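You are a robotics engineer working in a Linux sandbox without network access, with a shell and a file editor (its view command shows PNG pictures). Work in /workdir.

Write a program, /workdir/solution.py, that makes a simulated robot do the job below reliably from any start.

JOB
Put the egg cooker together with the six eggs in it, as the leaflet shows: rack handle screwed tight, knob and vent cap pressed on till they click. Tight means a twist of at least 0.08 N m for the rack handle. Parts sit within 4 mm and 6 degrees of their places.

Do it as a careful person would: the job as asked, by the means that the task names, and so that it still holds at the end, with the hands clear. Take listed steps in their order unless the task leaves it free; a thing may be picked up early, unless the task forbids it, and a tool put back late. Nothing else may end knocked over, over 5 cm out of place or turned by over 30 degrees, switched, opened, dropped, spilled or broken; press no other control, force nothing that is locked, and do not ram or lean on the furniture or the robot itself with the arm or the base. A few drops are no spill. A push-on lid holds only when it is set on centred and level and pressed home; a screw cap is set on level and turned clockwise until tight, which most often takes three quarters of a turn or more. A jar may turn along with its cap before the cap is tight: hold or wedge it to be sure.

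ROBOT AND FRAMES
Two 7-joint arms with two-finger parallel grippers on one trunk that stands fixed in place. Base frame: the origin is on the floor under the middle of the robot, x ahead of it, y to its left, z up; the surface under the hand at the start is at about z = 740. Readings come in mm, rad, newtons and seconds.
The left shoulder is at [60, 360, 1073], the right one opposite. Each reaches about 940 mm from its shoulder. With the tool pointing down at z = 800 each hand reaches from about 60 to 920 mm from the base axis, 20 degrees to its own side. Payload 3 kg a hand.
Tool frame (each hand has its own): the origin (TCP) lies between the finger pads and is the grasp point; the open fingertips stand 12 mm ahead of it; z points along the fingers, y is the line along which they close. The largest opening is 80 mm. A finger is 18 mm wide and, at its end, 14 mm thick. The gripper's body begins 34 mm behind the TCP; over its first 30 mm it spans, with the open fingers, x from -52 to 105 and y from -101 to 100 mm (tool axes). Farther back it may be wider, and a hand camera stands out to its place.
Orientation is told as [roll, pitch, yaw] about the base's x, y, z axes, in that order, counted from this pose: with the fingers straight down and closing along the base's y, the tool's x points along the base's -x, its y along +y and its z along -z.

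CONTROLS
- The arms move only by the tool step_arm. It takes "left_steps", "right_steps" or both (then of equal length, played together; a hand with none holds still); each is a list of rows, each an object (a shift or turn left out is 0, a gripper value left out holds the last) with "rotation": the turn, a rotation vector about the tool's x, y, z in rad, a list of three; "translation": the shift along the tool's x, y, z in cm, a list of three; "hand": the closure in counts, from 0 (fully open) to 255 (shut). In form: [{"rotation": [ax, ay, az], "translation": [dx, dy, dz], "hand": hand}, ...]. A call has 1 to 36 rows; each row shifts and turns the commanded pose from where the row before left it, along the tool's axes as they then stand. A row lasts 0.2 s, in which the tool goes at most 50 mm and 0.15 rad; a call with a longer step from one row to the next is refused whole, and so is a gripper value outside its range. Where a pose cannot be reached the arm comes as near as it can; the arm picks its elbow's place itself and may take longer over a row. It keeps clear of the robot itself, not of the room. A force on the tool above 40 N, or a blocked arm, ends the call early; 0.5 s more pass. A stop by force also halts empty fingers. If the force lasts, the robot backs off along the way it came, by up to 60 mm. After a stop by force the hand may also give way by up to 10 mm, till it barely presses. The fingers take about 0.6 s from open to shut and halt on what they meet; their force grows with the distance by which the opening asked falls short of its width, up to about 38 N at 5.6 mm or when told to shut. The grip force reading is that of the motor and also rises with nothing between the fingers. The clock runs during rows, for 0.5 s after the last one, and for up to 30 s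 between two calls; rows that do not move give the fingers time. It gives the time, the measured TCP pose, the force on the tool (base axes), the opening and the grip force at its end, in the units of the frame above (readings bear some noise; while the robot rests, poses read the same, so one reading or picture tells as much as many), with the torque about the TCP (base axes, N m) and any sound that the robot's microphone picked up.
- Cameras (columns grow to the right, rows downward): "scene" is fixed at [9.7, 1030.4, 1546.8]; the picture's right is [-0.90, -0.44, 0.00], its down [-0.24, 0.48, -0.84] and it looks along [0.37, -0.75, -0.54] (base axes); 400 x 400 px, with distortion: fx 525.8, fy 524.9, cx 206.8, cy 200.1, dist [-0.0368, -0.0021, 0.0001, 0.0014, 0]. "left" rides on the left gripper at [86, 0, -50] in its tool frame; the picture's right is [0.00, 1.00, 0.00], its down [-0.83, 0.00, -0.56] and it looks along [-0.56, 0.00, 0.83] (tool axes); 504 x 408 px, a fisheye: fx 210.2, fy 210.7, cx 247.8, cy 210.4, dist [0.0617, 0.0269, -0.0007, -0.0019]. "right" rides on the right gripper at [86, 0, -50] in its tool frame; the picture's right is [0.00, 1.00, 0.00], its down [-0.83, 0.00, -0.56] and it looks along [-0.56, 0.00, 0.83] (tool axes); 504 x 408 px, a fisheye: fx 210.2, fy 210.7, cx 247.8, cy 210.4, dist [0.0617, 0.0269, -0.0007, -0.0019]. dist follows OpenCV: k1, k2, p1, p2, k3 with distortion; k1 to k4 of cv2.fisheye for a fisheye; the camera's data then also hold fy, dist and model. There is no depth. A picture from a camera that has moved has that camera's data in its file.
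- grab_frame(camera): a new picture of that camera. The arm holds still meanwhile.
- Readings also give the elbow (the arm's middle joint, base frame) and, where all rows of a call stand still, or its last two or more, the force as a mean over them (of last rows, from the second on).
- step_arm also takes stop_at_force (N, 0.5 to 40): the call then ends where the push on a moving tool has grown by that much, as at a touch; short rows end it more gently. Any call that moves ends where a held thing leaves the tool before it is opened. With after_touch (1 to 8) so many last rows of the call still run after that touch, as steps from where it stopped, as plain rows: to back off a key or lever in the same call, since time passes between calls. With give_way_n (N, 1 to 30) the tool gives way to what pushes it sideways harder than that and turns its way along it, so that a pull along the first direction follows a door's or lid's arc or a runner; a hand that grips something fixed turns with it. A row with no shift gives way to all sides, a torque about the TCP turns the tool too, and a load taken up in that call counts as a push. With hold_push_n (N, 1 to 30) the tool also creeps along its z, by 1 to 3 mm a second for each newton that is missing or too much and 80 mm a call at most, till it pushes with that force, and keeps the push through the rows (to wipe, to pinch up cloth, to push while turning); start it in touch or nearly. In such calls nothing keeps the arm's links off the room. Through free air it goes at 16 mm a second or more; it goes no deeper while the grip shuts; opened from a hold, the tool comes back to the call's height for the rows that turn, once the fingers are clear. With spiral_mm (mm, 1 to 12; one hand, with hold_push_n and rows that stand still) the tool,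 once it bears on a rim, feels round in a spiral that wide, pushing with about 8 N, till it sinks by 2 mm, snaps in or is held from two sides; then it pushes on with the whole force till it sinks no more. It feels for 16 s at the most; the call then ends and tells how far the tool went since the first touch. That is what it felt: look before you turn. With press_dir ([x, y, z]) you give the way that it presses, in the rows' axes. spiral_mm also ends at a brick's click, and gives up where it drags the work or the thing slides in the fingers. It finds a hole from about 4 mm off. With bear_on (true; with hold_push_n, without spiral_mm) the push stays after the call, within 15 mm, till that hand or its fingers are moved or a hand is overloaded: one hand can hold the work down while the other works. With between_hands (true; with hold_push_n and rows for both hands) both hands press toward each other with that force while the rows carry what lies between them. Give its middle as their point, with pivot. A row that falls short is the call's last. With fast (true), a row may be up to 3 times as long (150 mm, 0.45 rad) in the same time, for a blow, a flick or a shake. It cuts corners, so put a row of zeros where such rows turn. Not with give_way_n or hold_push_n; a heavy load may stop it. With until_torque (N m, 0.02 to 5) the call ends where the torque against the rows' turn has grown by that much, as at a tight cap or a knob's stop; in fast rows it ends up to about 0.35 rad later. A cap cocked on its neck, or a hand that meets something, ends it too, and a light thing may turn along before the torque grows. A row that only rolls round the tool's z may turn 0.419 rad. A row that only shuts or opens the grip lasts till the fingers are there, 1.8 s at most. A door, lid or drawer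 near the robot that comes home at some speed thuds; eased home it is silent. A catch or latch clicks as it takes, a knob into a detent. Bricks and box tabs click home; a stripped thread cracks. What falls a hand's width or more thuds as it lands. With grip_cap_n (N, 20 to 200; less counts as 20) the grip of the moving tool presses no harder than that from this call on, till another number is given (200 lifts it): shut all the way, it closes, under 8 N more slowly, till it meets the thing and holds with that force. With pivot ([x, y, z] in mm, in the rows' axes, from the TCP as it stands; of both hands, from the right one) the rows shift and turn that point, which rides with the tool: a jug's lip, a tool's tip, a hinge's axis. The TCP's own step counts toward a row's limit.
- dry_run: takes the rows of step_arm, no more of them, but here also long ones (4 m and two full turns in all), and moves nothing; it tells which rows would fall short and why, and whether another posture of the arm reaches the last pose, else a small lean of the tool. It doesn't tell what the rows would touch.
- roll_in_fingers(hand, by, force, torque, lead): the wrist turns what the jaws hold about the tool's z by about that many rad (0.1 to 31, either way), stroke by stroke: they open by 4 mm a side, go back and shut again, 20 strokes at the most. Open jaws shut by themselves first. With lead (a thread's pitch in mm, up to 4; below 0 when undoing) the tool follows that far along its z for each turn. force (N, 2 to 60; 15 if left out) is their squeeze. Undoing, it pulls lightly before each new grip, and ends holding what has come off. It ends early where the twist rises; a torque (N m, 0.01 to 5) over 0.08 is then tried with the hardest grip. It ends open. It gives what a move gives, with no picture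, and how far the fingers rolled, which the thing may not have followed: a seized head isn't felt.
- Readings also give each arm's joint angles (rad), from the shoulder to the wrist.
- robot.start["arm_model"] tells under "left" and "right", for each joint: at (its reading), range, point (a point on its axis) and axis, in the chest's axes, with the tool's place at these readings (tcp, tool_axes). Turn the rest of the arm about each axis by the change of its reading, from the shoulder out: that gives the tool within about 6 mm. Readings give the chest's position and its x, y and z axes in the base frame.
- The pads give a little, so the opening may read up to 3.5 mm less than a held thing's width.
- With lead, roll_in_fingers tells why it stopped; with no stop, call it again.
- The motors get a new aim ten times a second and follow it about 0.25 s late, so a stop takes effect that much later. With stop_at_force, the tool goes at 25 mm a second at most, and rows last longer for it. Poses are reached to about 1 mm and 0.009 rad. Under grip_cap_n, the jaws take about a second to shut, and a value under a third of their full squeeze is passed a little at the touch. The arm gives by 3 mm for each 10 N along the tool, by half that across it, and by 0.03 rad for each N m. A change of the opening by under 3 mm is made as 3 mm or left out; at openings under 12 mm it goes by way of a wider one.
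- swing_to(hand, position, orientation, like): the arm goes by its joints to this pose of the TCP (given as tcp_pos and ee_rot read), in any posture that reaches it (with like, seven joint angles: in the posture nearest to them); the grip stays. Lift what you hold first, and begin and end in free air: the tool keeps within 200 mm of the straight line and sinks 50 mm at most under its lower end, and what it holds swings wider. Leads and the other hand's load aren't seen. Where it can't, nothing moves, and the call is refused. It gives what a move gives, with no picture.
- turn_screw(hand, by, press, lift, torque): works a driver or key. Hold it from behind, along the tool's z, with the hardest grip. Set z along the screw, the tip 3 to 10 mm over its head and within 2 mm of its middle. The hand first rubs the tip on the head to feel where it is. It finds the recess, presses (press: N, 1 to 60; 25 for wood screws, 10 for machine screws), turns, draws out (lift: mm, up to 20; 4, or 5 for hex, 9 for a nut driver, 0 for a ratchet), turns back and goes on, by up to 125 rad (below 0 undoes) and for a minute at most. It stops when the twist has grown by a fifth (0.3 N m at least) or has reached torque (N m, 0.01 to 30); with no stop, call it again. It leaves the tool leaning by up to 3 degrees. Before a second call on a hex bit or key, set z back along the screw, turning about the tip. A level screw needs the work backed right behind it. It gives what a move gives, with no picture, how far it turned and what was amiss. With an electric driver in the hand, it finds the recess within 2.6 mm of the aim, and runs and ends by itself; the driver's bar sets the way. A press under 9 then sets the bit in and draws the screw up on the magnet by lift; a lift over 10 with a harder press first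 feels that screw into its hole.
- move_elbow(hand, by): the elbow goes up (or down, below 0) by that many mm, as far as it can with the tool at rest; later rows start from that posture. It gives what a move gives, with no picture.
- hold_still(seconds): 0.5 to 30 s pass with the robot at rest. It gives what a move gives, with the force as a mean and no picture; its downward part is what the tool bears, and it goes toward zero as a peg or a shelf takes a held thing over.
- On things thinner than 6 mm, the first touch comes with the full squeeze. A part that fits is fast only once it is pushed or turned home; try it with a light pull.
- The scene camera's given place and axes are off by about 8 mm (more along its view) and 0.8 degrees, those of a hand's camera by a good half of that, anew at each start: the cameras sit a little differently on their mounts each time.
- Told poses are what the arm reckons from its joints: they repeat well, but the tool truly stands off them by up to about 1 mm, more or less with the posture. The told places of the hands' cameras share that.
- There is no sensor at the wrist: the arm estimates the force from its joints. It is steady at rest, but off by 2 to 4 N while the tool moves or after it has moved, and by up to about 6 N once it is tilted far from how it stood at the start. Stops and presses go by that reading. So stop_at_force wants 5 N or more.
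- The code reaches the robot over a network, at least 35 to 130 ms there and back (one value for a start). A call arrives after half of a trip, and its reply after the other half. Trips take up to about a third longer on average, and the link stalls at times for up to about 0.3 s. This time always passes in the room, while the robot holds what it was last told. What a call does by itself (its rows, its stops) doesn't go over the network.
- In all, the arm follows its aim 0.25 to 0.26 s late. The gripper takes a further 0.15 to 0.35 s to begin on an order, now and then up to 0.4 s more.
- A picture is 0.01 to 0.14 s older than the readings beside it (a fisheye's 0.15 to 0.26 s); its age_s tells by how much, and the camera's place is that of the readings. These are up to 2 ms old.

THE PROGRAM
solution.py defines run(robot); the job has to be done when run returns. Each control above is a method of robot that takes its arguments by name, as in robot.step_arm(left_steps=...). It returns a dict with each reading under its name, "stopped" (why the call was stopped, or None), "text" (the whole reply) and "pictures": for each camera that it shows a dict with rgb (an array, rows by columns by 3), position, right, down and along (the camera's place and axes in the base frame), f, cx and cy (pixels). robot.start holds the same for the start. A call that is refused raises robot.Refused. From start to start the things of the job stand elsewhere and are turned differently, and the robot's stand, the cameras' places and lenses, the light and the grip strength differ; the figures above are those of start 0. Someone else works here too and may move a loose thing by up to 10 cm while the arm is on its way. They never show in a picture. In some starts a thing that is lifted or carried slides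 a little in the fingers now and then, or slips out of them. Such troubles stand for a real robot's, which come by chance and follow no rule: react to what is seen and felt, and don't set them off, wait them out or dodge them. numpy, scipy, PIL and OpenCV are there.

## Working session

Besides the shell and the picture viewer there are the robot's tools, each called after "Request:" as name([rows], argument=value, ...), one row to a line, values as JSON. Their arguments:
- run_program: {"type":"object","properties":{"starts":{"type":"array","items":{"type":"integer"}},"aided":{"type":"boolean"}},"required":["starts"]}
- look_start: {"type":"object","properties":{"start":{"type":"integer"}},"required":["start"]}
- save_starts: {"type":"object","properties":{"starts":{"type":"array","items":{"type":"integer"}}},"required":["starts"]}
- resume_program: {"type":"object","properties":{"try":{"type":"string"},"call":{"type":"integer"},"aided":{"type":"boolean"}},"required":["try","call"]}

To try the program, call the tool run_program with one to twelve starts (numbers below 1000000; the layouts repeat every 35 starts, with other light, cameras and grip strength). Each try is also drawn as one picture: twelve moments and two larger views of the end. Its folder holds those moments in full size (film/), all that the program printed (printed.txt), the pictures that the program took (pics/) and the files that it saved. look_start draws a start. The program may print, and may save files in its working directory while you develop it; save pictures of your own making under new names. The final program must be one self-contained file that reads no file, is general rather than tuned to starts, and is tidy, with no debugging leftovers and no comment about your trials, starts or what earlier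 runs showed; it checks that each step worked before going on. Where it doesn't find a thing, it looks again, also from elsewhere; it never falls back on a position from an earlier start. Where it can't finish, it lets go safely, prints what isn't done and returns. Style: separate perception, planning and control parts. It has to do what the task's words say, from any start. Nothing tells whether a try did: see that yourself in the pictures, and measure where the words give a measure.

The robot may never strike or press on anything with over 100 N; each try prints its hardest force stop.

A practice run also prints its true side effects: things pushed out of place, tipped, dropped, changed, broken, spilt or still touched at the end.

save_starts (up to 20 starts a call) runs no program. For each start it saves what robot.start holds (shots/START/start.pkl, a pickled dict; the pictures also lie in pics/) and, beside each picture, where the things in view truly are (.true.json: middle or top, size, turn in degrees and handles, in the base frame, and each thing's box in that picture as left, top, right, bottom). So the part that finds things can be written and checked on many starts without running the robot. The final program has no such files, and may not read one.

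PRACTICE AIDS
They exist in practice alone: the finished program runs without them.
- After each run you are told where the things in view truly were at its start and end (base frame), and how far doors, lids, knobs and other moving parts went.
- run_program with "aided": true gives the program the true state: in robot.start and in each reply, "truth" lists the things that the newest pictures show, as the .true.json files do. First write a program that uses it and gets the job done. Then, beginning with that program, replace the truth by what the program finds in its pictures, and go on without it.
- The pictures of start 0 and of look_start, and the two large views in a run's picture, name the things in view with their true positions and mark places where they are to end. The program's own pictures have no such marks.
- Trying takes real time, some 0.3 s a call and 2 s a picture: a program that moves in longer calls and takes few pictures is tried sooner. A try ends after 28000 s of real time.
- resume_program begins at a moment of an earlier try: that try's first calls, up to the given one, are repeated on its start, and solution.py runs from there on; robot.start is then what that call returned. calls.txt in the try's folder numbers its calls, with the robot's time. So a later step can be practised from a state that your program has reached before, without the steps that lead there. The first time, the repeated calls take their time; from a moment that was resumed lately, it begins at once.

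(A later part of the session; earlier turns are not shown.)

Request:
run_program(starts=[24,25,26,27,28,29,30,31,32,33,34])

```text
start 24: the program ran to its end; ended at 766 s after 350 calls; force stops 0; side effects: none; picture: runs/031_start24/film.png
truly, at the start (base frame, mm): egg cooker base middle [555.0, 103.0, 768.0], turned -86.0 degrees; egg rack middle [477.0, 428.0, 765.0], turned -101.0 degrees; fresh egg middle [477.0, -134.0, 772.0], turned -83.0 degrees; fresh egg middle [548.0, -126.0, 772.0], turned -83.0 degrees; fresh egg middle [484.0, -196.0, 772.0], turned -83.0 degrees; fresh egg middle [556.0, -187.0, 772.0], turned -83.0 degrees; fresh egg middle [492.0, -257.0, 772.0], turned -83.0 degrees; fresh egg middle [563.0, -249.0, 772.0], turned -83.0 degrees; upper tier middle [710.0, 341.0, 799.0], turned 12.0 degrees; poaching cup middle [731.0, 181.0, 756.0], turned -91.0 degrees; poaching cup middle [730.0, 98.0, 756.0], turned -78.0 degrees; poaching cup middle [736.0, 12.0, 756.0], turned -84.0 degrees; poaching cup middle [825.0, 33.0, 756.0], turned 12.0 degrees; cooker lid middle [747.0, -181.0, 778.0], turned -72.0 degrees; water beaker middle [536.0, -47.0, 773.0], turned 101.0 degrees; rack handle middle [551.0, 275.0, 752.0], turned 83.0 degrees
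truly, at the end (base frame, mm): egg cooker base middle [555.0, 103.0, 768.0], turned -86.0 degrees; egg rack middle [587.0, 106.0, 805.0], turned -85.0 degrees; fresh egg middle [546.0, 162.0, 813.0], turned -44.0 degrees; fresh egg middle [622.0, 109.0, 813.0], turned -150.0 degrees; fresh egg middle [616.0, 169.0, 813.0], turned -93.0 degrees; fresh egg middle [558.0, 43.0, 813.0], turned -107.0 degrees; fresh egg middle [627.0, 49.0, 812.0], turned -84.0 degrees; fresh egg middle [552.0, 103.0, 813.0], turned -113.0 degrees; upper tier middle [588.0, 106.0, 847.0], turned 94.0 degrees; poaching cup middle [551.0, 153.0, 878.0], turned -72.0 degrees; poaching cup middle [623.0, 58.0, 878.0], turned -74.0 degrees; poaching cup middle [616.0, 158.0, 878.0], turned -82.0 degrees; poaching cup middle [559.0, 53.0, 878.0], turned 21.0 degrees; cooker lid middle [589.0, 106.0, 914.0], turned -86.0 degrees; water beaker middle [476.0, 56.0, 787.0], turned 135.0 degrees; steam vent cap middle [589.0, 106.0, 954.0], turned -159.0 degrees

start 25: the program ran to its end; ended at 746 s after 318 calls; force stops 0; side effects: none; picture: runs/031_start25/film.png
truly, at the start (base frame, mm): egg cooker base middle [381.0, -98.0, 768.0], turned -92.0 degrees; egg rack middle [362.0, 243.0, 765.0], turned -98.0 degrees; fresh egg middle [323.0, -339.0, 772.0], turned -85.0 degrees; fresh egg middle [277.0, -248.0, 768.0], turned -94.0 degrees; fresh egg middle [328.0, -400.0, 772.0], turned -85.0 degrees; fresh egg middle [399.0, -395.0, 772.0], turned -85.0 degrees; fresh egg middle [258.0, -457.0, 768.0], turned 104.0 degrees; fresh egg middle [404.0, -456.0, 772.0], turned -85.0 degrees; upper tier middle [538.0, 136.0, 799.0], turned -90.0 degrees; poaching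 cup middle [649.0, -47.0, 756.0], turned -154.0 degrees; poaching cup middle [546.0, -181.0, 756.0], turned 88.0 degrees; poaching cup middle [680.0, -347.0, 756.0], turned -180.0 degrees; poaching cup middle [674.0, -168.0, 756.0], turned -106.0 degrees; cooker lid middle [541.0, -398.0, 778.0], turned -94.0 degrees; water beaker middle [534.0, -101.0, 773.0], turned -34.0 degrees; rack handle middle [359.0, -246.0, 752.0], turned -162.0 degrees
truly, at the end (base frame, mm): egg cooker base middle [381.0, -98.0, 768.0], turned -92.0 degrees; egg rack middle [414.0, -99.0, 805.0], turned -91.0 degrees; fresh egg middle [448.0, -159.0, 812.0], turned -121.0 degrees; fresh egg middle [378.0, -158.0, 813.0], turned -115.0 degrees; fresh egg middle [450.0, -39.0, 813.0], turned 33.0 degrees; fresh egg middle [380.0, -38.0, 813.0], turned 32.0 degrees; upper tier middle [414.0, -100.0, 847.0], turned -92.0 degrees; poaching cup middle [445.0, -153.0, 878.0], turned -152.0 degrees; poaching cup middle [384.0, -49.0, 878.0], turned 95.0 degrees; poaching cup middle [380.0, -149.0, 878.0], turned -175.0 degrees; poaching cup middle [449.0, -51.0, 878.0], turned -106.0 degrees; cooker lid middle [415.0, -101.0, 914.0], turned -92.0 degrees; water beaker middle [298.0, -136.0, 787.0], turned -37.0 degrees; steam vent cap middle [415.0, -101.0, 954.0], turned -141.0 degrees; timer knob middle [304.0, -58.0, 779.0], turned 81.0 degrees; dye box middle [342.0, -555.0, 748.0], turned -2.0 degrees

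start 26: the program ran to its end; ended at 774 s after 314 calls; force stops 0; side effects: none; picture: runs/031_start26/film.png
truly, at the start (base frame, mm): egg cooker base middle [584.0, -100.0, 768.0], turned -94.0 degrees; egg rack middle [557.0, 140.0, 765.0], turned -87.0 degrees; fresh egg middle [518.0, -319.0, 772.0], turned -90.0 degrees; fresh egg middle [590.0, -319.0, 772.0], turned -90.0 degrees; fresh egg middle [518.0, -381.0, 772.0], turned -90.0 degrees; fresh egg middle [590.0, -381.0, 772.0], turned -90.0 degrees; fresh egg middle [518.0, -443.0, 772.0], turned -90.0 degrees; fresh egg middle [617.0, -526.0, 761.0], turned -175.0 degrees; upper tier middle [724.0, 141.0, 799.0], turned -93.0 degrees; poaching cup middle [798.0, -15.0, 756.0], turned -85.0 degrees; poaching cup middle [750.0, -126.0, 756.0], turned -93.0 degrees; poaching cup middle [787.0, -203.0, 756.0], turned -90.0 degrees; poaching cup middle [884.0, -186.0, 756.0], turned 41.0 degrees; cooker lid middle [806.0, -383.0, 778.0], turned -64.0 degrees; water beaker middle [552.0, -252.0, 773.0], turned -86.0 degrees; rack handle middle [499.0, -245.0, 752.0], turned 142.0 degrees
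truly, at the end (base frame, mm): egg cooker base middle [584.0, -101.0, 768.0], turned -94.0 degrees; egg rack middle [616.0, -103.0, 805.0], turned -93.0 degrees; fresh egg middle [647.0, -165.0, 813.0], turned -53.0 degrees; fresh egg middle [581.0, -101.0, 813.0], turned 61.0 degrees; fresh egg middle [654.0, -45.0, 813.0], turned 7.0 degrees; fresh egg middle [651.0, -105.0, 813.0], turned -80.0 degrees; fresh egg middle [577.0, -161.0, 813.0], turned -119.0 degrees; fresh egg middle [617.0, -526.0, 761.0], turned -175.0 degrees; upper tier middle [724.0, 141.0, 799.0], turned -93.0 degrees; poaching cup middle [798.0, -15.0, 756.0], turned -85.0 degrees; poaching cup middle [750.0, -126.0, 756.0], turned -93.0 degrees; poaching cup middle [787.0, -203.0, 756.0], turned -90.0 degrees; poaching cup middle [669.0, -436.0, 756.0], turned 37.0 degrees; cooker lid middle [806.0, -383.0, 778.0], turned -64.0 degrees; water beaker middle [500.0, -136.0, 787.0], turned -89.0 degrees; rack handle middle [616.0, -103.0, 843.0], turned 112.0 degrees
Stopped: there is no way to go on with the egg. Not in place: egg, upper tier, poaching cup, lid, vent cap.

start 27: the program ran to its end; ended at 323 s after 133 calls; force stops 0; side effects: none; picture: runs/031_start27/film.png
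truly, at the start (base frame, mm): egg cooker base middle [547.0, -60.0, 768.0], turned -90.0 degrees; egg rack middle [496.0, 209.0, 765.0], turned -84.0 degrees; fresh egg middle [423.0, -216.0, 768.0], turned -92.0 degrees; fresh egg middle [540.0, -270.0, 772.0], turned -90.0 degrees; fresh egg middle [468.0, -332.0, 772.0], turned -90.0 degrees; fresh egg middle [540.0, -332.0, 772.0], turned -90.0 degrees; fresh egg middle [424.0, -463.0, 762.0], turned -15.0 degrees; fresh egg middle [540.0, -394.0, 772.0], turned -90.0 degrees; upper tier middle [711.0, 219.0, 799.0], turned -3.0 degrees; poaching cup middle [709.0, 47.0, 756.0], turned -72.0 degrees; poaching cup middle [703.0, -64.0, 756.0], turned -87.0 degrees; poaching cup middle [713.0, -153.0, 756.0], turned -88.0 degrees; poaching cup middle [799.0, -95.0, 756.0], turned 83.0 degrees; cooker lid middle [680.0, -320.0, 778.0], turned -84.0 degrees; water beaker middle [518.0, -201.0, 773.0], turned 17.0 degrees; rack handle middle [411.0, -48.0, 752.0], turned 64.0 degrees
truly, at the end (base frame, mm): egg cooker base middle [546.0, -61.0, 768.0], turned -89.0 degrees; egg rack middle [580.0, -61.0, 805.0], turned -89.0 degrees; fresh egg middle [423.0, -216.0, 768.0], turned -92.0 degrees; fresh egg middle [540.0, -270.0, 772.0], turned -90.0 degrees; fresh egg middle [468.0, -332.0, 772.0], turned -90.0 degrees; fresh egg middle [540.0, -332.0, 772.0], turned -90.0 degrees; fresh egg middle [424.0, -463.0, 762.0], turned -15.0 degrees; fresh egg middle [540.0, -394.0, 772.0], turned -90.0 degrees; upper tier middle [711.0, 219.0, 799.0], turned -3.0 degrees; poaching cup middle [709.0, 47.0, 756.0], turned -72.0 degrees; poaching cup middle [703.0, -64.0, 756.0], turned -87.0 degrees; poaching cup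 middle [713.0, -153.0, 756.0], turned -88.0 degrees; poaching cup middle [799.0, -95.0, 756.0], turned 83.0 degrees; cooker lid middle [680.0, -320.0, 778.0], turned -84.0 degrees; water beaker middle [465.0, -103.0, 787.0], turned -11.0 degrees; rack handle middle [416.0, -49.0, 752.0], turned 4.0 degrees
Stopped: there is no way to go on with the rack handle. Not in place: rack handle, egg, upper tier, poaching cup, lid, vent cap.

start 28: the program ran to its end; ended at 742 s after 327 calls; force stops 0; side effects: none; picture: runs/031_start28/film.png
truly, at the start (base frame, mm): egg cooker base middle [572.0, 3.0, 768.0], turned -89.0 degrees; egg rack middle [577.0, 240.0, 765.0], turned -77.0 degrees; fresh egg middle [515.0, -229.0, 772.0], turned -94.0 degrees; fresh egg middle [726.0, -180.0, 768.0], turned 144.0 degrees; fresh egg middle [511.0, -291.0, 772.0], turned -94.0 degrees; fresh egg middle [583.0, -296.0, 772.0], turned -94.0 degrees; fresh egg middle [507.0, -353.0, 772.0], turned -94.0 degrees; fresh egg middle [639.0, -375.0, 768.0], turned -7.0 degrees; upper tier middle [793.0, 251.0, 799.0], turned -104.0 degrees; poaching cup middle [731.0, 87.0, 756.0], turned -92.0 degrees; poaching cup middle [755.0, -15.0, 756.0], turned -105.0 degrees; poaching cup middle [766.0, -103.0, 756.0], turned -90.0 degrees; poaching cup middle [855.0, -87.0, 756.0], turned 17.0 degrees; cooker lid middle [788.0, -320.0, 778.0], turned 175.0 degrees; water beaker middle [566.0, -148.0, 773.0], turned -122.0 degrees; rack handle middle [494.0, -145.0, 762.0], turned -69.0 degrees
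truly, at the end (base frame, mm): egg cooker base middle [572.0, 3.0, 768.0], turned -89.0 degrees; egg rack middle [604.0, 3.0, 805.0], turned -88.0 degrees; fresh egg middle [567.0, 62.0, 813.0], turned -38.0 degrees; fresh egg middle [569.0, 2.0, 813.0], turned 116.0 degrees; fresh egg middle [641.0, -55.0, 813.0], turned -53.0 degrees; fresh egg middle [571.0, -58.0, 813.0], turned -46.0 degrees; fresh egg middle [639.0, 5.0, 813.0], turned -35.0 degrees; upper tier middle [604.0, 3.0, 847.0], turned -89.0 degrees; poaching cup middle [639.0, -45.0, 878.0], turned 0.0 degrees; poaching cup middle [572.0, -48.0, 878.0], turned -108.0 degrees; poaching cup middle [569.0, 52.0, 878.0], turned -109.0 degrees; poaching cup middle [635.0, 53.0, 878.0], turned 16.0 degrees; cooker lid middle [604.0, 4.0, 914.0], turned 92.0 degrees; water beaker middle [492.0, -39.0, 787.0], turned -82.0 degrees; steam vent cap middle [604.0, 4.0, 954.0], turned -77.0 degrees; timer knob middle [493.0, 39.0, 779.0], turned -160.0 degrees

start 29: the program ran to its end; ended at 694 s after 312 calls; force stops 0; side effects: none; picture: runs/031_start29/film.png
truly, at the start (base frame, mm): egg cooker base middle [547.0, -109.0, 768.0], turned -90.0 degrees; egg rack middle [479.0, 202.0, 765.0], turned 90.0 degrees; fresh egg middle [469.0, -342.0, 772.0], turned -91.0 degrees; fresh egg middle [541.0, -343.0, 772.0], turned -91.0 degrees; fresh egg middle [468.0, -404.0, 772.0], turned -91.0 degrees; fresh egg middle [540.0, -405.0, 772.0], turned -91.0 degrees; fresh egg middle [417.0, -473.0, 768.0], turned -175.0 degrees; fresh egg middle [539.0, -467.0, 772.0], turned -91.0 degrees; upper tier middle [757.0, 177.0, 799.0], turned -85.0 degrees; poaching cup middle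 [784.0, -11.0, 756.0], turned 114.0 degrees; poaching cup middle [718.0, -121.0, 756.0], turned -89.0 degrees; poaching cup middle [583.0, 47.0, 756.0], turned -5.0 degrees; poaching cup middle [793.0, -149.0, 756.0], turned -87.0 degrees; cooker lid middle [687.0, -372.0, 778.0], turned -88.0 degrees; water beaker middle [535.0, -268.0, 773.0], turned -69.0 degrees; rack handle middle [471.0, -248.0, 762.0], turned -87.0 degrees
truly, at the end (base frame, mm): egg cooker base middle [547.0, -110.0, 768.0], turned -90.0 degrees; egg rack middle [580.0, -109.0, 805.0], turned 91.0 degrees; fresh egg middle [543.0, -50.0, 813.0], turned -20.0 degrees; fresh egg middle [616.0, -168.0, 813.0], turned -47.0 degrees; fresh egg middle [545.0, -110.0, 813.0], turned -94.0 degrees; fresh egg middle [613.0, -49.0, 813.0], turned 13.0 degrees; fresh egg middle [546.0, -170.0, 812.0], turned -120.0 degrees; upper tier middle [580.0, -111.0, 847.0], turned -90.0 degrees; poaching cup middle [614.0, -61.0, 878.0], turned 114.0 degrees; poaching cup middle [548.0, -160.0, 878.0], turned -33.0 degrees; poaching cup middle [548.0, -59.0, 878.0], turned -135.0 degrees; poaching cup middle [614.0, -161.0, 878.0], turned -97.0 degrees; cooker lid middle [581.0, -112.0, 914.0], turned -90.0 degrees; water beaker middle [467.0, -150.0, 787.0], turned -88.0 degrees; steam vent cap middle [581.0, -112.0, 954.0], turned 170.0 degrees; timer knob middle [469.0, -72.0, 779.0], turned 56.0 degrees

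start 30: the program ran to its end; ended at 762 s after 325 calls; force stops 0; side effects: none; picture: runs/031_start30/film.png
truly, at the start (base frame, mm): egg cooker base middle [505.0, -45.0, 768.0], turned -86.0 degrees; egg rack middle [440.0, 198.0, 765.0], turned -82.0 degrees; fresh egg middle [426.0, -299.0, 772.0], turned -86.0 degrees; fresh egg middle [504.0, -220.0, 768.0], turned 111.0 degrees; fresh egg middle [430.0, -361.0, 772.0], turned -86.0 degrees; fresh egg middle [502.0, -356.0, 772.0], turned -86.0 degrees; fresh egg middle [434.0, -423.0, 772.0], turned -86.0 degrees; fresh egg middle [506.0, -418.0, 772.0], turned -86.0 degrees; upper tier middle [623.0, 194.0, 799.0], turned -89.0 degrees; poaching cup middle [696.0, 35.0, 756.0], turned -89.0 degrees; poaching cup middle [667.0, -60.0, 756.0], turned -90.0 degrees; poaching cup middle [765.0, -227.0, 756.0], turned 111.0 degrees; poaching cup middle [764.0, -62.0, 756.0], turned -41.0 degrees; cooker lid middle [637.0, -322.0, 778.0], turned -88.0 degrees; water beaker middle [714.0, -151.0, 773.0], turned -79.0 degrees; rack handle middle [402.0, -212.0, 762.0], turned -94.0 degrees
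truly, at the end (base frame, mm): egg cooker base middle [505.0, -45.0, 768.0], turned -86.0 degrees; egg rack middle [538.0, -44.0, 805.0], turned -88.0 degrees; fresh egg middle [575.0, -103.0, 813.0], turned -52.0 degrees; fresh egg middle [505.0, -106.0, 812.0], turned -118.0 degrees; fresh egg middle [503.0, -46.0, 813.0], turned 100.0 degrees; fresh egg middle [501.0, 14.0, 813.0], turned -11.0 degrees; upper tier middle [538.0, -45.0, 847.0], turned -87.0 degrees; poaching cup middle [574.0, -92.0, 878.0], turned -74.0 degrees; poaching cup middle [502.0, 4.0, 878.0], turned -92.0 degrees; poaching cup middle [568.0, 7.0, 878.0], turned 115.0 degrees; poaching cup middle [508.0, -97.0, 878.0], turned -34.0 degrees; cooker lid middle [537.0, -46.0, 914.0], turned -87.0 degrees; water beaker middle [427.0, -90.0, 787.0], turned -77.0 degrees; steam vent cap middle [537.0, -46.0, 954.0], turned -5.0 degrees; timer knob middle [425.0, -12.0, 779.0], turned -124.0 degrees; dye box middle [442.0, -505.0, 748.0], turned -2.0 degrees

start 31: the program ran to its end; ended at 750 s after 335 calls; force stops 0; side effects: none; picture: runs/031_start31/film.png
truly, at the start (base frame, mm): egg cooker base middle [597.0, -9.0, 768.0], turned -90.0 degrees; egg rack middle [551.0, 244.0, 765.0], turned -96.0 degrees; fresh egg middle [498.0, -240.0, 772.0], turned -85.0 degrees; fresh egg middle [570.0, -234.0, 772.0], turned -85.0 degrees; fresh egg middle [504.0, -302.0, 772.0], turned -85.0 degrees; fresh egg middle [576.0, -295.0, 772.0], turned -85.0 degrees; fresh egg middle [510.0, -364.0, 772.0], turned -85.0 degrees; fresh egg middle [581.0, -357.0, 772.0], turned -85.0 degrees; upper tier middle [746.0, 241.0, 799.0], turned -92.0 degrees; poaching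 cup middle [761.0, 64.0, 756.0], turned -97.0 degrees; poaching cup middle [863.0, 80.0, 756.0], turned 117.0 degrees; poaching cup middle [777.0, -112.0, 756.0], turned -97.0 degrees; poaching cup middle [857.0, -14.0, 756.0], turned 29.0 degrees; cooker lid middle [737.0, -272.0, 778.0], turned -88.0 degrees; water beaker middle [603.0, -157.0, 773.0], turned -89.0 degrees; rack handle middle [545.0, -150.0, 752.0], turned 69.0 degrees
truly, at the end (base frame, mm): egg cooker base middle [597.0, -10.0, 768.0], turned -90.0 degrees; egg rack middle [630.0, -9.0, 805.0], turned -88.0 degrees; fresh egg middle [593.0, 50.0, 813.0], turned -49.0 degrees; fresh egg middle [597.0, -70.0, 813.0], turned -34.0 degrees; fresh egg middle [663.0, 52.0, 813.0], turned -156.0 degrees; fresh egg middle [667.0, -68.0, 813.0], turned -143.0 degrees; fresh egg middle [665.0, -8.0, 813.0], turned -23.0 degrees; fresh egg middle [595.0, -10.0, 812.0], turned -119.0 degrees; upper tier middle [631.0, -10.0, 847.0], turned -90.0 degrees; poaching cup middle [598.0, -60.0, 878.0], turned -100.0 degrees; poaching cup middle [599.0, 39.0, 878.0], turned -48.0 degrees; poaching cup middle [665.0, 41.0, 878.0], turned -106.0 degrees; poaching cup middle [664.0, -60.0, 878.0], turned 88.0 degrees; cooker lid middle [632.0, -9.0, 914.0], turned -91.0 degrees; water beaker middle [515.0, -50.0, 787.0], turned -128.0 degrees; steam vent cap middle [632.0, -9.0, 954.0], turned -89.0 degrees

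start 32: the program ran to its end; ended at 679 s after 308 calls; force stops 0; side effects: none; picture: runs/031_start32/film.png
truly, at the start (base frame, mm): egg cooker base middle [447.0, -10.0, 768.0], turned -90.0 degrees; egg rack middle [393.0, 288.0, 765.0], turned -172.0 degrees; fresh egg middle [371.0, -224.0, 772.0], turned -91.0 degrees; fresh egg middle [443.0, -224.0, 772.0], turned -91.0 degrees; fresh egg middle [371.0, -286.0, 772.0], turned -91.0 degrees; fresh egg middle [443.0, -286.0, 772.0], turned -91.0 degrees; fresh egg middle [319.0, -345.0, 768.0], turned -118.0 degrees; fresh egg middle [442.0, -348.0, 772.0], turned -91.0 degrees; upper tier middle [611.0, 250.0, 799.0], turned 104.0 degrees; poaching cup middle [607.0, 68.0, 756.0], turned -94.0 degrees; poaching cup middle [617.0, -10.0, 756.0], turned -90.0 degrees; poaching cup middle [610.0, -85.0, 756.0], turned -97.0 degrees; poaching cup middle [700.0, -29.0, 756.0], turned -13.0 degrees; cooker lid middle [684.0, -285.0, 778.0], turned 42.0 degrees; water beaker middle [437.0, 148.0, 773.0], turned -87.0 degrees; rack handle middle [343.0, -152.0, 752.0], turned -3.0 degrees
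truly, at the end (base frame, mm): egg cooker base middle [447.0, -10.0, 768.0], turned -90.0 degrees; egg rack middle [479.0, -11.0, 805.0], turned -89.0 degrees; fresh egg middle [513.0, 50.0, 813.0], turned -93.0 degrees; fresh egg middle [446.0, -71.0, 812.0], turned -118.0 degrees; fresh egg middle [444.0, -11.0, 813.0], turned 21.0 degrees; fresh egg middle [515.0, -10.0, 813.0], turned -99.0 degrees; fresh egg middle [516.0, -70.0, 812.0], turned -149.0 degrees; fresh egg middle [443.0, 49.0, 813.0], turned -9.0 degrees; upper tier middle [481.0, -10.0, 847.0], turned 90.0 degrees; poaching cup middle [448.0, -61.0, 878.0], turned -100.0 degrees; poaching cup middle [449.0, 40.0, 878.0], turned -109.0 degrees; poaching cup middle [514.0, 39.0, 878.0], turned 166.0 degrees; poaching cup middle [514.0, -61.0, 878.0], turned -14.0 degrees; cooker lid middle [482.0, -10.0, 914.0], turned 90.0 degrees; water beaker middle [366.0, -49.0, 787.0], turned -107.0 degrees; steam vent cap middle [482.0, -10.0, 954.0], turned 165.0 degrees

start 33: the program ran to its end; ended at 1029 s after 451 calls; force stops 1, the hardest at 40 N; side effects: none; picture: runs/031_start33/film.png
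truly, at the start (base frame, mm): egg cooker base middle [454.0, -54.0, 768.0], turned -90.0 degrees; egg rack middle [395.0, 161.0, 765.0], turned 94.0 degrees; fresh egg middle [408.0, -211.0, 768.0], turned 163.0 degrees; fresh egg middle [478.0, -288.0, 772.0], turned -90.0 degrees; fresh egg middle [406.0, -350.0, 772.0], turned -90.0 degrees; fresh egg middle [318.0, -423.0, 768.0], turned 88.0 degrees; fresh egg middle [406.0, -412.0, 772.0], turned -90.0 degrees; fresh egg middle [478.0, -412.0, 772.0], turned -90.0 degrees; upper tier middle [594.0, 185.0, 799.0], turned -89.0 degrees; poaching cup middle [640.0, 23.0, 756.0], turned -95.0 degrees; poaching cup middle [722.0, 193.0, 756.0], turned -15.0 degrees; poaching cup middle [621.0, -150.0, 756.0], turned -88.0 degrees; poaching cup middle [750.0, -72.0, 756.0], turned -73.0 degrees; cooker lid middle [638.0, -317.0, 778.0], turned -69.0 degrees; water beaker middle [475.0, -203.0, 773.0], turned -77.0 degrees; rack handle middle [335.0, -303.0, 752.0], turned -23.0 degrees
truly, at the end (base frame, mm): egg cooker base middle [454.0, -54.0, 768.0], turned -90.0 degrees; egg rack middle [485.0, -55.0, 805.0], turned 90.0 degrees; fresh egg middle [450.0, -55.0, 813.0], turned 108.0 degrees; fresh egg middle [450.0, -115.0, 813.0], turned -115.0 degrees; fresh egg middle [520.0, -115.0, 812.0], turned 0.0 degrees; upper tier middle [487.0, -53.0, 847.0], turned -91.0 degrees; poaching cup middle [520.0, -4.0, 878.0], turned -96.0 degrees; poaching cup middle [519.0, -105.0, 878.0], turned -16.0 degrees; poaching cup middle [455.0, -3.0, 878.0], turned -79.0 degrees; poaching cup middle [454.0, -104.0, 878.0], turned -77.0 degrees; cooker lid middle [486.0, -53.0, 914.0], turned -91.0 degrees; water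 beaker middle [371.0, -95.0, 787.0], turned -48.0 degrees; steam vent cap middle [486.0, -53.0, 954.0], turned -40.0 degrees; timer knob middle [375.0, -16.0, 779.0], turned 165.0 degrees; dye box middle [392.0, -505.0, 748.0], turned -2.0 degrees; yolk ball middle [539.0, 516.0, 755.0], turned -90.0 degrees

start 34: the program ran to its end; ended at 714 s after 313 calls; force stops 0; side effects: none; picture: runs/031_start34/film.png
truly, at the start (base frame, mm): egg cooker base middle [448.0, 90.0, 768.0], turned -90.0 degrees; egg rack middle [394.0, 326.0, 765.0], turned -80.0 degrees; fresh egg middle [349.0, -141.0, 772.0], turned -82.0 degrees; fresh egg middle [420.0, -131.0, 772.0], turned -82.0 degrees; fresh egg middle [358.0, -202.0, 772.0], turned -82.0 degrees; fresh egg middle [429.0, -192.0, 772.0], turned -82.0 degrees; fresh egg middle [367.0, -263.0, 772.0], turned -82.0 degrees; fresh egg middle [438.0, -253.0, 772.0], turned -82.0 degrees; upper tier middle [636.0, 348.0, 799.0], turned -15.0 degrees; poaching cup middle [609.0, 159.0, 756.0], turned -94.0 degrees; poaching cup middle [703.0, 162.0, 756.0], turned -177.0 degrees; poaching cup middle [619.0, 68.0, 756.0], turned 92.0 degrees; poaching cup middle [726.0, -30.0, 756.0], turned 98.0 degrees; cooker lid middle [587.0, -172.0, 778.0], turned -88.0 degrees; water beaker middle [710.0, 84.0, 773.0], turned 121.0 degrees; rack handle middle [351.0, -64.0, 762.0], turned -96.0 degrees
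truly, at the end (base frame, mm): egg cooker base middle [448.0, 90.0, 768.0], turned -90.0 degrees; egg rack middle [480.0, 89.0, 805.0], turned -91.0 degrees; fresh egg middle [444.0, 30.0, 813.0], turned -96.0 degrees; fresh egg middle [515.0, 89.0, 812.0], turned -60.0 degrees; fresh egg middle [445.0, 90.0, 813.0], turned -167.0 degrees; fresh egg middle [514.0, 29.0, 813.0], turned -127.0 degrees; upper tier middle [480.0, 90.0, 847.0], turned -90.0 degrees; poaching cup middle [447.0, 141.0, 878.0], turned -135.0 degrees; poaching cup middle [514.0, 40.0, 878.0], turned -173.0 degrees; poaching cup middle [447.0, 40.0, 878.0], turned 88.0 degrees; poaching cup middle [514.0, 139.0, 878.0], turned 113.0 degrees; cooker lid middle [481.0, 90.0, 914.0], turned -91.0 degrees; water beaker middle [366.0, 50.0, 787.0], turned 122.0 degrees; steam vent cap middle [481.0, 90.0, 954.0], turned 89.0 degrees; timer knob middle [369.0, 128.0, 779.0], turned 164.0 degrees; mailer left front ear middle [381.0, -543.0, 741.0], turned to -0.0 degrees (shut 90.0, open 0.0)
truly, parts that move: mailer left front ear turns from 90 (shut) to 0 (open) degrees: -0 at the start, -0 to -0 on the way, -0 at the end
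```

View /workdir/runs/031_start26/film.png

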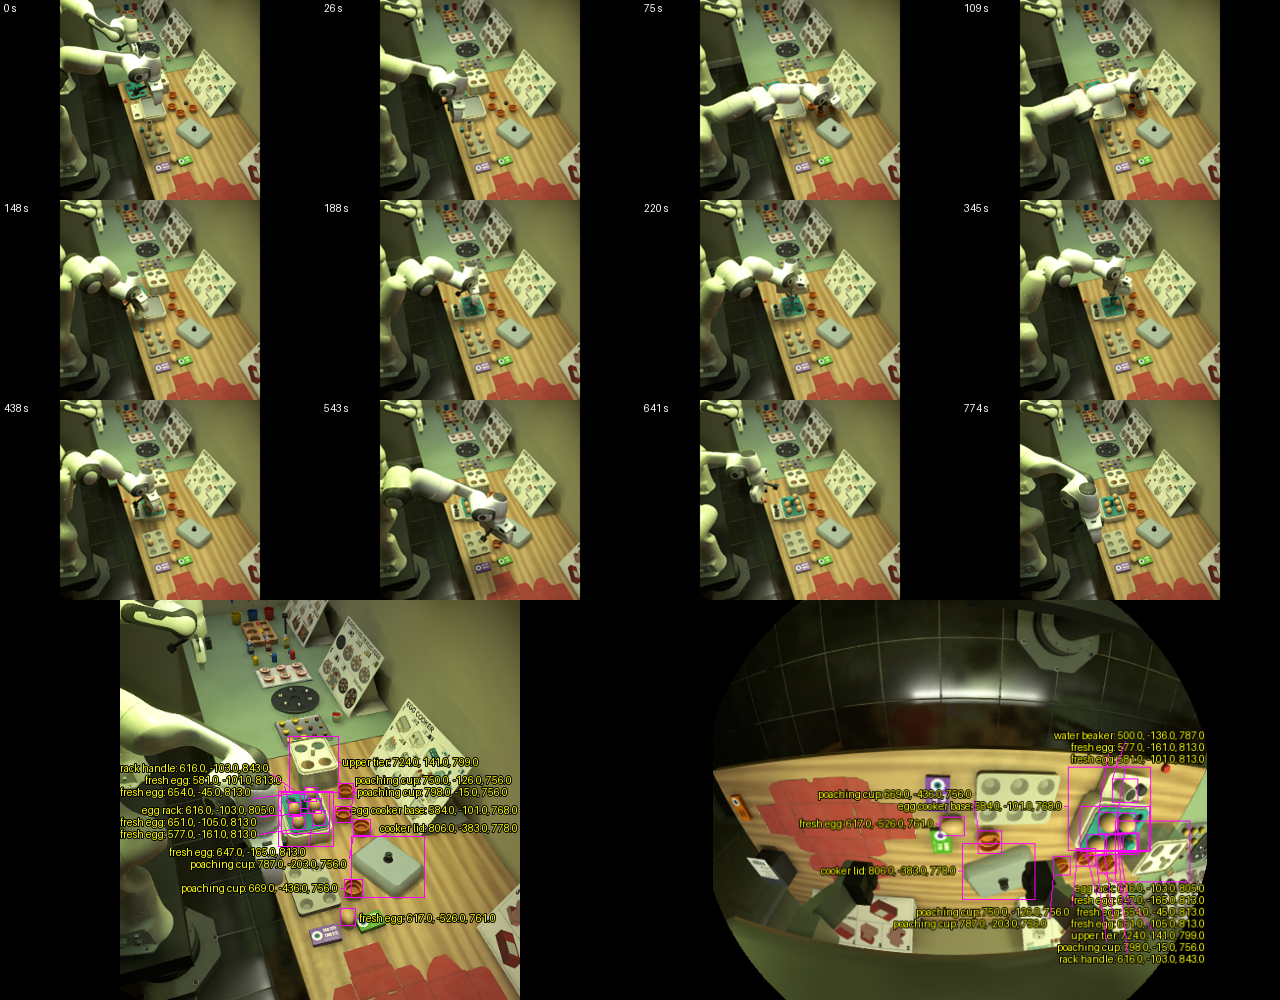

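View /workdir/runs/031_start27/film.png

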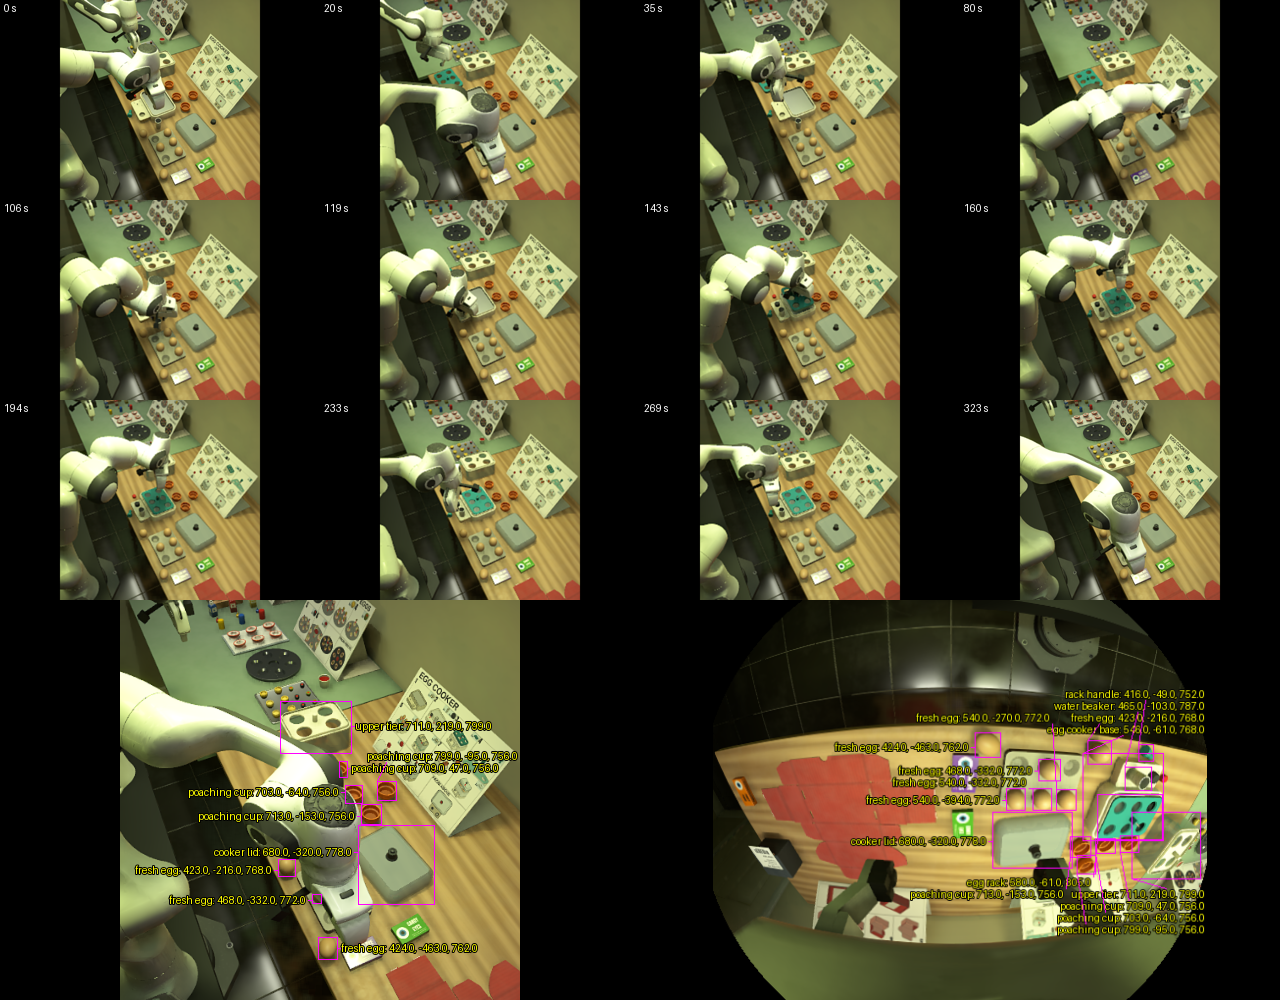

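```bash
cd /workdir && cp solution.py /tmp/solution_031.py && cp -r src /tmp/src_031; ls runs/031_start26 runs/031_start27; ls runs/031_start26/pics | wc -l; ls dev; cat dev/lib.py | head -80; cat dev/dbg.py; cat dev/mk.sh
```

```text
runs/031_start26:
calls.txt
film
film.png
pics
printed.txt
solution.py

runs/031_start27:
calls.txt
film
film.png
pics
printed.txt
solution.py
204
bias.py
cal.pkl
cal_old.pkl
cam.py
clut0.pkl
clut1.pkl
clut10.pkl
clut11.pkl
clut12.pkl
clut13.pkl
clut14.pkl
clut15.pkl
clut16.pkl
clut17.pkl
clut18.pkl
clut19.pkl
clut2.pkl
clut20.pkl
clut21.pkl
clut22.pkl
clut23.pkl
clut3.pkl
clut4.pkl
clut5.pkl
clut6.pkl
clut7.pkl
clut8.pkl
clut9.pkl
crop.py
dbg.py
dims.pkl
dims.py
e0.py
e1.py
e2.py
e3.py
e4.py
ed.py
eggs.py
elb.py
ex.py
f1.py
f2.py
f3.py
f4.py
f5.py
f6.py
f7.py
f8.py
final.py
h1.py
h2.py
h3.py
held.py
held2.py
hm.py
inj.py
inj_cfg.py
k1.py
k2.py
l1.py
lg.sh
lib.py
lim.py
m1.py
m2.py
m3.py
m4.py
mk.sh
mkres.py
mont.py
mv.py
odd.py
p1.py
p2.py
q1.py
q2.py
q3.py
q4.py
q5.py
q6.py
q7.py
q8.py
q9.py
r1.py
res.py
seat.py
see.py
sh.py
shapes_dev.py
slide.py
t.py
t10.py
t11.py
t12.py
t13.py
t2.py
t3.py
t4.py
t5.py
t6.py
t7.py
t8.py
t9.py
tab.py
tierfit.py
tr.py
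tray.py
x_desc.py
x_drop.py
xlib.py
zone.py
import glob,pickle,sys,time,os
for f in sorted(glob.glob('/workdir/src/[a-h]*_*.py')): exec(compile(open(f).read(),f,'exec'))
np.set_printoptions(precision=2,suppress=True,linewidth=170)
log=lambda *a:None
SURV={int(d.split('start')[1]):d for d in glob.glob('/workdir/runs/009_*')+glob.glob('/workdir/runs/010_*')}
SURV.update({int(d.split('start')[1]):d for d in glob.glob('/workdir/runs/013_*')+glob.glob('/workdir/runs/014_*') if int(d.split('start')[1]) not in SURV})
def load(d):
    sh=pickle.load(open(d+'/shots.pkl','rb')); M={'left':Mount(),'right':Mount()}
    V=[View(p,Pose(p['tcp'],Rotation.from_euler('xyz',p['ee']).as_matrix()@FINGERS_DOWN),p['width'],M[p['cam']]) for p in sh]
    T={}
    for p in sh:
        for t in p.get('truth') or []: T[(t['name'],tuple(t['centre']))]=t
    return V,M,list(T.values()),sh
def sheet(ims,cols,out='/workdir/v/a.png'):
    ims=[np.clip(i,0,255).astype(np.uint8) for i in ims]
    ims=[np.dstack([i]*3) if i.ndim==2 else i for i in ims]
    while len(ims)%cols: ims.append(ims[0]*0)
    cv2.imwrite(out,np.vstack([np.hstack(ims[i:i+cols]) for i in range(0,len(ims),cols)])[...,::-1])
def resting(shape,tilt):
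    R=turn([0,tilt,0]); pts=(shape.skin-shape.middle)@R.T
    return Pose(-R@shape.middle-UP*pts[:,2].min(),R)
def true_parts(T):
    P=[]
    for t in T:
        n=t['name']; x,y,z=t['centre']; yaw=np.radians(t['yaw']+90)
        S={'egg cooker base':BASE,'egg rack':RACK,'upper tier':TIER,'cooker lid':LID,'poaching cup':CUP,'water beaker':BEAKER,'fresh egg':EGG,'rack handle':HANDLE}.get(n)
        if S is None or t['tilt']>5: continue
        p=Pose.flat(x,y,t['foot_top_z'][0],yaw)
        if S is BASE: p=p@Pose([32.5,0,0])
        P.append(Part(S,p))
    return P
SH={s.name:s for s in (BASE,RACK,TIER,LID,CUP,KNOB,CAP,BEAKER,EGG,HANDLE,LEAFLET)}
def calibrated(s):
    V,M,T,sh=load(SURV[s]); V=V[:10]; ps,ms,vs=pickle.load(open('/workdir/dev/cal.pkl','rb'))[s]
    for c in M: M[c].error=ms[c].copy()
    for v,e in zip(V,vs): v.error=e.copy()
    learn_table_tint(V[:5]); learn_table_tint(V[5:])
    return V,M,T,sh,[Part(SH[n],Pose(p,R)) for n,p,R in ps]
class A: 
    def __init__(s,side,st): s.side=side; s.kinematics=Kinematics(side,st)
def world(s):
    V,M,T,sh,P=calibrated(s); st=pickle.load(open(f'/workdir/shots/{s}/start.pkl','rb')); arms={A('left',st):0,A('right',st):0}
    f='/workdir/dev/clut%d.pkl'%s
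    if not os.path.exists(f):
        cells=np.dstack(np.mgrid[0:800:2,0:1000:2])*1.5+Terrain.CORNER; pickle.dump(map_table(V,P,cells),open(f,'wb'))
    bare,cl=(np.kron(m,np.ones((2,2),bool)) for m in pickle.load(open(f,'rb')))
    by=lambda S:[p for p in P if p.shape is S]; B=by(BASE)[0].pose
    steps=[(by(KNOB)[0],[*SHAFT,29]),(by(BEAKER)[0],[*WELL,14]),(by(RACK)[0],[0,0,40]),(by(HANDLE)[0],[0,0,90])]
    steps+=[(e,[*h,45.5]) for e,h in zip(by(EGG),EGG_HOLES)]+[(by(TIER)[0],[0,0,47.6])]+[(c,[*h,122.6]) for c,h in zip(by(CUP),CUP_HOLES)]+[(by(LID)[0],[0,0,135.6]),(by(CAP)[0],[0,0,206])]
    return P,bare,cl,arms,[(p,B@Pose(g)) for p,g in steps]
lean=lambda st:np.degrees(np.arccos(-st.hand.axis[2]))
def brief(r): return 'NONE' if r is None else '%s c%.0f/%.0f l%.0f/%.0f'%(r[1].side[0],r[2].clearance,r[3].clearance,lean(r[2]),lean(r[3]))
def locs(d,f='locs'):
    """Recorded locate calls of a run: (views, part, others, record, shot)."""
    V,M,T,sh=load(d); out=[]
    for L in (L for L in pickle.load(open(d+'/'+f+'.pkl','rb')) if L['views']):
        vs=[]
        for i,e,t in L['views']:
            v=V[i]; v.mount=Mount(); v.mount.error=e; v.mount.table_tint=t; v.clear=v._clear_pixels(); vs.append(v)
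        P=[Part(SH[n],Pose(p,R)) for n,p,R in L['parts']]; p=P[L['i']]
        out.append((vs,p,[q for q in P if q is not p],L,sh[L['views'][-1][0]]))
    return out
def draw(v,parts,others=(),half=70,k=3,centre=None,gain=True):
    c=v.project(parts[0].middle if centre is None else centre); M=np.float32([[k,0,k*(half-c[0])],[0,k,k*(half-c[1])]])
    im=cv2.warpAffine(v.image,M,(2*half*k,2*half*k),flags=cv2.INTER_CUBIC)
    if gain: im=255*(im.clip(0)/max(np.percentile(im,97),40))**0.8
    im=np.ascontiguousarray(im.clip(0,255).astype(np.uint8))
    for p in parts:
        m=EdgeMatch(v,p,others,2)
        if m.count:
            for q,w,s in zip(m.pixels,m.weights(1.5),m.share): cv2.circle(im,tuple(np.round((q-c+half)*k).astype(int)),1,(0,255,0) if w>0.4*s else (255,0,0),-1)
    return im
def recal(d):
    """New mounts for an old run."""
    f=d+'/mounts.pkl'
    if not os.path.exists(f):
        V,M,T,sh=load(d); V=V[:10]; s=int(d.split('start')[1]); ps,ms,vs=pickle.load(open('/workdir/dev/cal.pkl','rb'))[s]
        for c in M: M[c].error=ms[c].copy()
        sc=Scene(); sc.parts=[Part(SH[n],Pose(p,R)) for n,p,R in ps]; sc.refine(V); sc.refine(V); pickle.dump({c:m.error for c,m in M.items()},open(f,'wb'))
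    return pickle.load(open(f,'rb'))

import pickle as _pk, time as _tm
class Spy:
    """Logs each call and keeps each picture."""
    def __init__(s,robot):
        s._r=robot; s.start=robot.start; s.Refused=robot.Refused; s.f=open('log.txt','w'); s.n=0; s.shots=[]; s.last=dict(robot.start); s.tag=''
    def log(s,*a): print(*a,file=s.f,flush=True)
    def __getattr__(s,name):
        def f(**k):
            s.n+=1
            try: r=getattr(s._r,name)(**k)
            except Exception as e:
                s.log('#%d'%s.n,name,'EXC',e); raise
            if name=='grab_frame':
                c=k['camera']; p=dict(r['pictures'][c]); p.update(cam=c,tag=s.tag,call=s.n,truth=r.get('truth'),t=s.last['time_s'])
                if c!='scene': p.update(tcp=s.last[c+'_tcp_pos'],ee=s.last[c+'_ee_rot'],width=s.last[c+'_width'],joints=s.last[c+'_joint angles'])
                s.shots.append(p); s.log('#%d'%s.n,'shot',len(s.shots)-1,c,s.tag)
            elif name=='dry_run': s.log('#%d'%s.n,'dry',r['text'])
            else:
                s.last=r; h=k.get('hand') or ('left' if 'left_steps' in k else 'right' if 'right_steps' in k else getattr(s,'h','left')); s.h=h
                o={a:b for a,b in k.items() if not a.endswith('_steps') and a!='hand'}
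                ex=[(a,b) for a,b in r.items() if a not in ('text','truth','pictures','stopped','time_s','arm_model') and not a.startswith(('left_','right_','chest')) and 'joints allow' not in a and not a.startswith('stopped in')]
                s.log('#%d'%s.n,name[:4],h[0],len(k.get(h+'_steps',[])),o or '','t%.1f'%r['time_s'],r[h+'_tcp_pos'],[round(float(np.degrees(a)),1) for a in r[h+'_ee_rot']],'F',r[h+'_ft_force'],'w',r[h+'_width'],'g',r[h+'_gripper_force'],(r['stopped'] or '').replace('; the commanded pose now lies on the row\'s line, as far along as the tool got','').replace('the force on the tool changed by as much as was asked','touch'),ex or '')
            return r
        return f
    def save(s): _pk.dump(s.shots,open('shots.pkl','wb'))

_SPY=None; _LOCS=[]
_vi=View.__init__
def _vinit(s,*a):
    _vi(s,*a); s.idx=len(_SPY.shots)-1
View.__init__=_vinit
_loc=Scene.locate
def _locate(s,views,part,*a,**k):
    _LOCS.append(dict(views=[(v.idx,v.mount.error.copy(),v.mount.table_tint.copy()) for v in views],parts=[(p.shape.name,p.pose.p,p.pose.R) for p in s.parts],i=s.parts.index(part),a=a,k=k))
    return _loc(s,views,part,*a,**k)
Scene.locate=_locate
_EXAM=[]
def log(*a):
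    if a[0]=='EXAMINED':
        vs,g,o=a[-1]; a=a[:-1]
        _EXAM.append(dict(views=[(v.idx,v.mount.error.copy(),v.mount.table_tint.copy()) for v in vs],parts=[(p.shape.name,p.pose.p,p.pose.R) for p in [g]+o],i=0,out=a))
    if _SPY: _SPY.log('>',*a)
_run=run
def run(robot):
    global _SPY
    np.set_printoptions(precision=2,suppress=True,linewidth=200,legacy='1.25')
    _SPY=Spy(robot)
    try: _run(_SPY)
    except Exception:
        import traceback; _SPY.log(traceback.format_exc()); print(traceback.format_exc()[-300:])
    finally: _SPY.save(); _pk.dump(_LOCS,open('locs.pkl','wb')); _pk.dump(_EXAM,open('exam.pkl','wb'))
#!/bin/bash
# mk.sh extra files -> solution.py
cd /workdir; cat src/[a-h]_*.py "$@" > solution.py; python3 -c "import ast;ast.parse(open('solution.py').read())"
```

```bash
cd /workdir && sed -n 50,135p runs/031_start27/calls.txt | cut -c1-170; dev/mk.sh dev/dbg.py
```

```text
50 122.3 s step_arm
51 123.4 s step_arm
52 123.5 s grab_frame
53 126.5 s step_arm
54 126.5 s grab_frame
55 129.8 s step_arm
56 129.8 s grab_frame
57 132.6 s step_arm
58 132.7 s grab_frame
59 133.7 s step_arm
60 135.8 s step_arm
61 136.9 s step_arm
62 138.3 s step_arm
63 142.6 s step_arm
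64 142.6 s grab_frame
65 144.0 s step_arm
66 148.3 s step_arm
67 149.7 s step_arm
68 151.3 s step_arm
69 152.4 s step_arm
70 152.5 s grab_frame
71 157.7 s step_arm
72 159.9 s step_arm
73 159.9 s grab_frame
74 163.2 s step_arm
75 163.2 s grab_frame
76 168.0 s step_arm
77 171.3 s step_arm
78 171.3 s grab_frame
79 174.6 s step_arm
80 174.6 s grab_frame
81 179.3 s step_arm
82 182.6 s step_arm
83 182.6 s grab_frame
84 185.8 s step_arm
85 185.9 s grab_frame
86 190.8 s step_arm
87 194.1 s step_arm
88 194.1 s grab_frame
89 197.3 s step_arm
90 197.4 s grab_frame
91 201.4 s step_arm
92 203.0 s step_arm
93 203.1 s grab_frame
94 206.0 s step_arm
95 206.1 s grab_frame
96 208.5 s step_arm
97 208.5 s grab_frame
98 213.2 s step_arm
99 213.2 s grab_frame
100 219.0 s step_arm
101 219.1 s grab_frame
102 221.7 s step_arm
103 223.3 s step_arm
104 223.3 s grab_frame
105 226.1 s step_arm
106 226.2 s grab_frame
107 228.6 s step_arm
108 228.6 s grab_frame
109 233.3 s step_arm
110 233.3 s grab_frame
111 239.1 s step_arm
112 239.2 s grab_frame
113 252.2 s step_arm
114 254.4 s step_arm
115 255.3 s step_arm
116 258.9 s step_arm
117 260.0 s step_arm
118 262.9 s step_arm
119 268.8 s step_arm
120 268.9 s grab_frame
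121 272.1 s step_arm
122 272.1 s grab_frame
123 294.2 s step_arm
124 295.2 s step_arm
125 299.2 s step_arm
126 299.2 s grab_frame
127 302.7 s step_arm
128 302.7 s grab_frame
129 306.1 s step_arm
130 306.2 s grab_frame
131 308.6 s step_arm
132 308.6 s grab_frame
133 322.9 s step_arm
```

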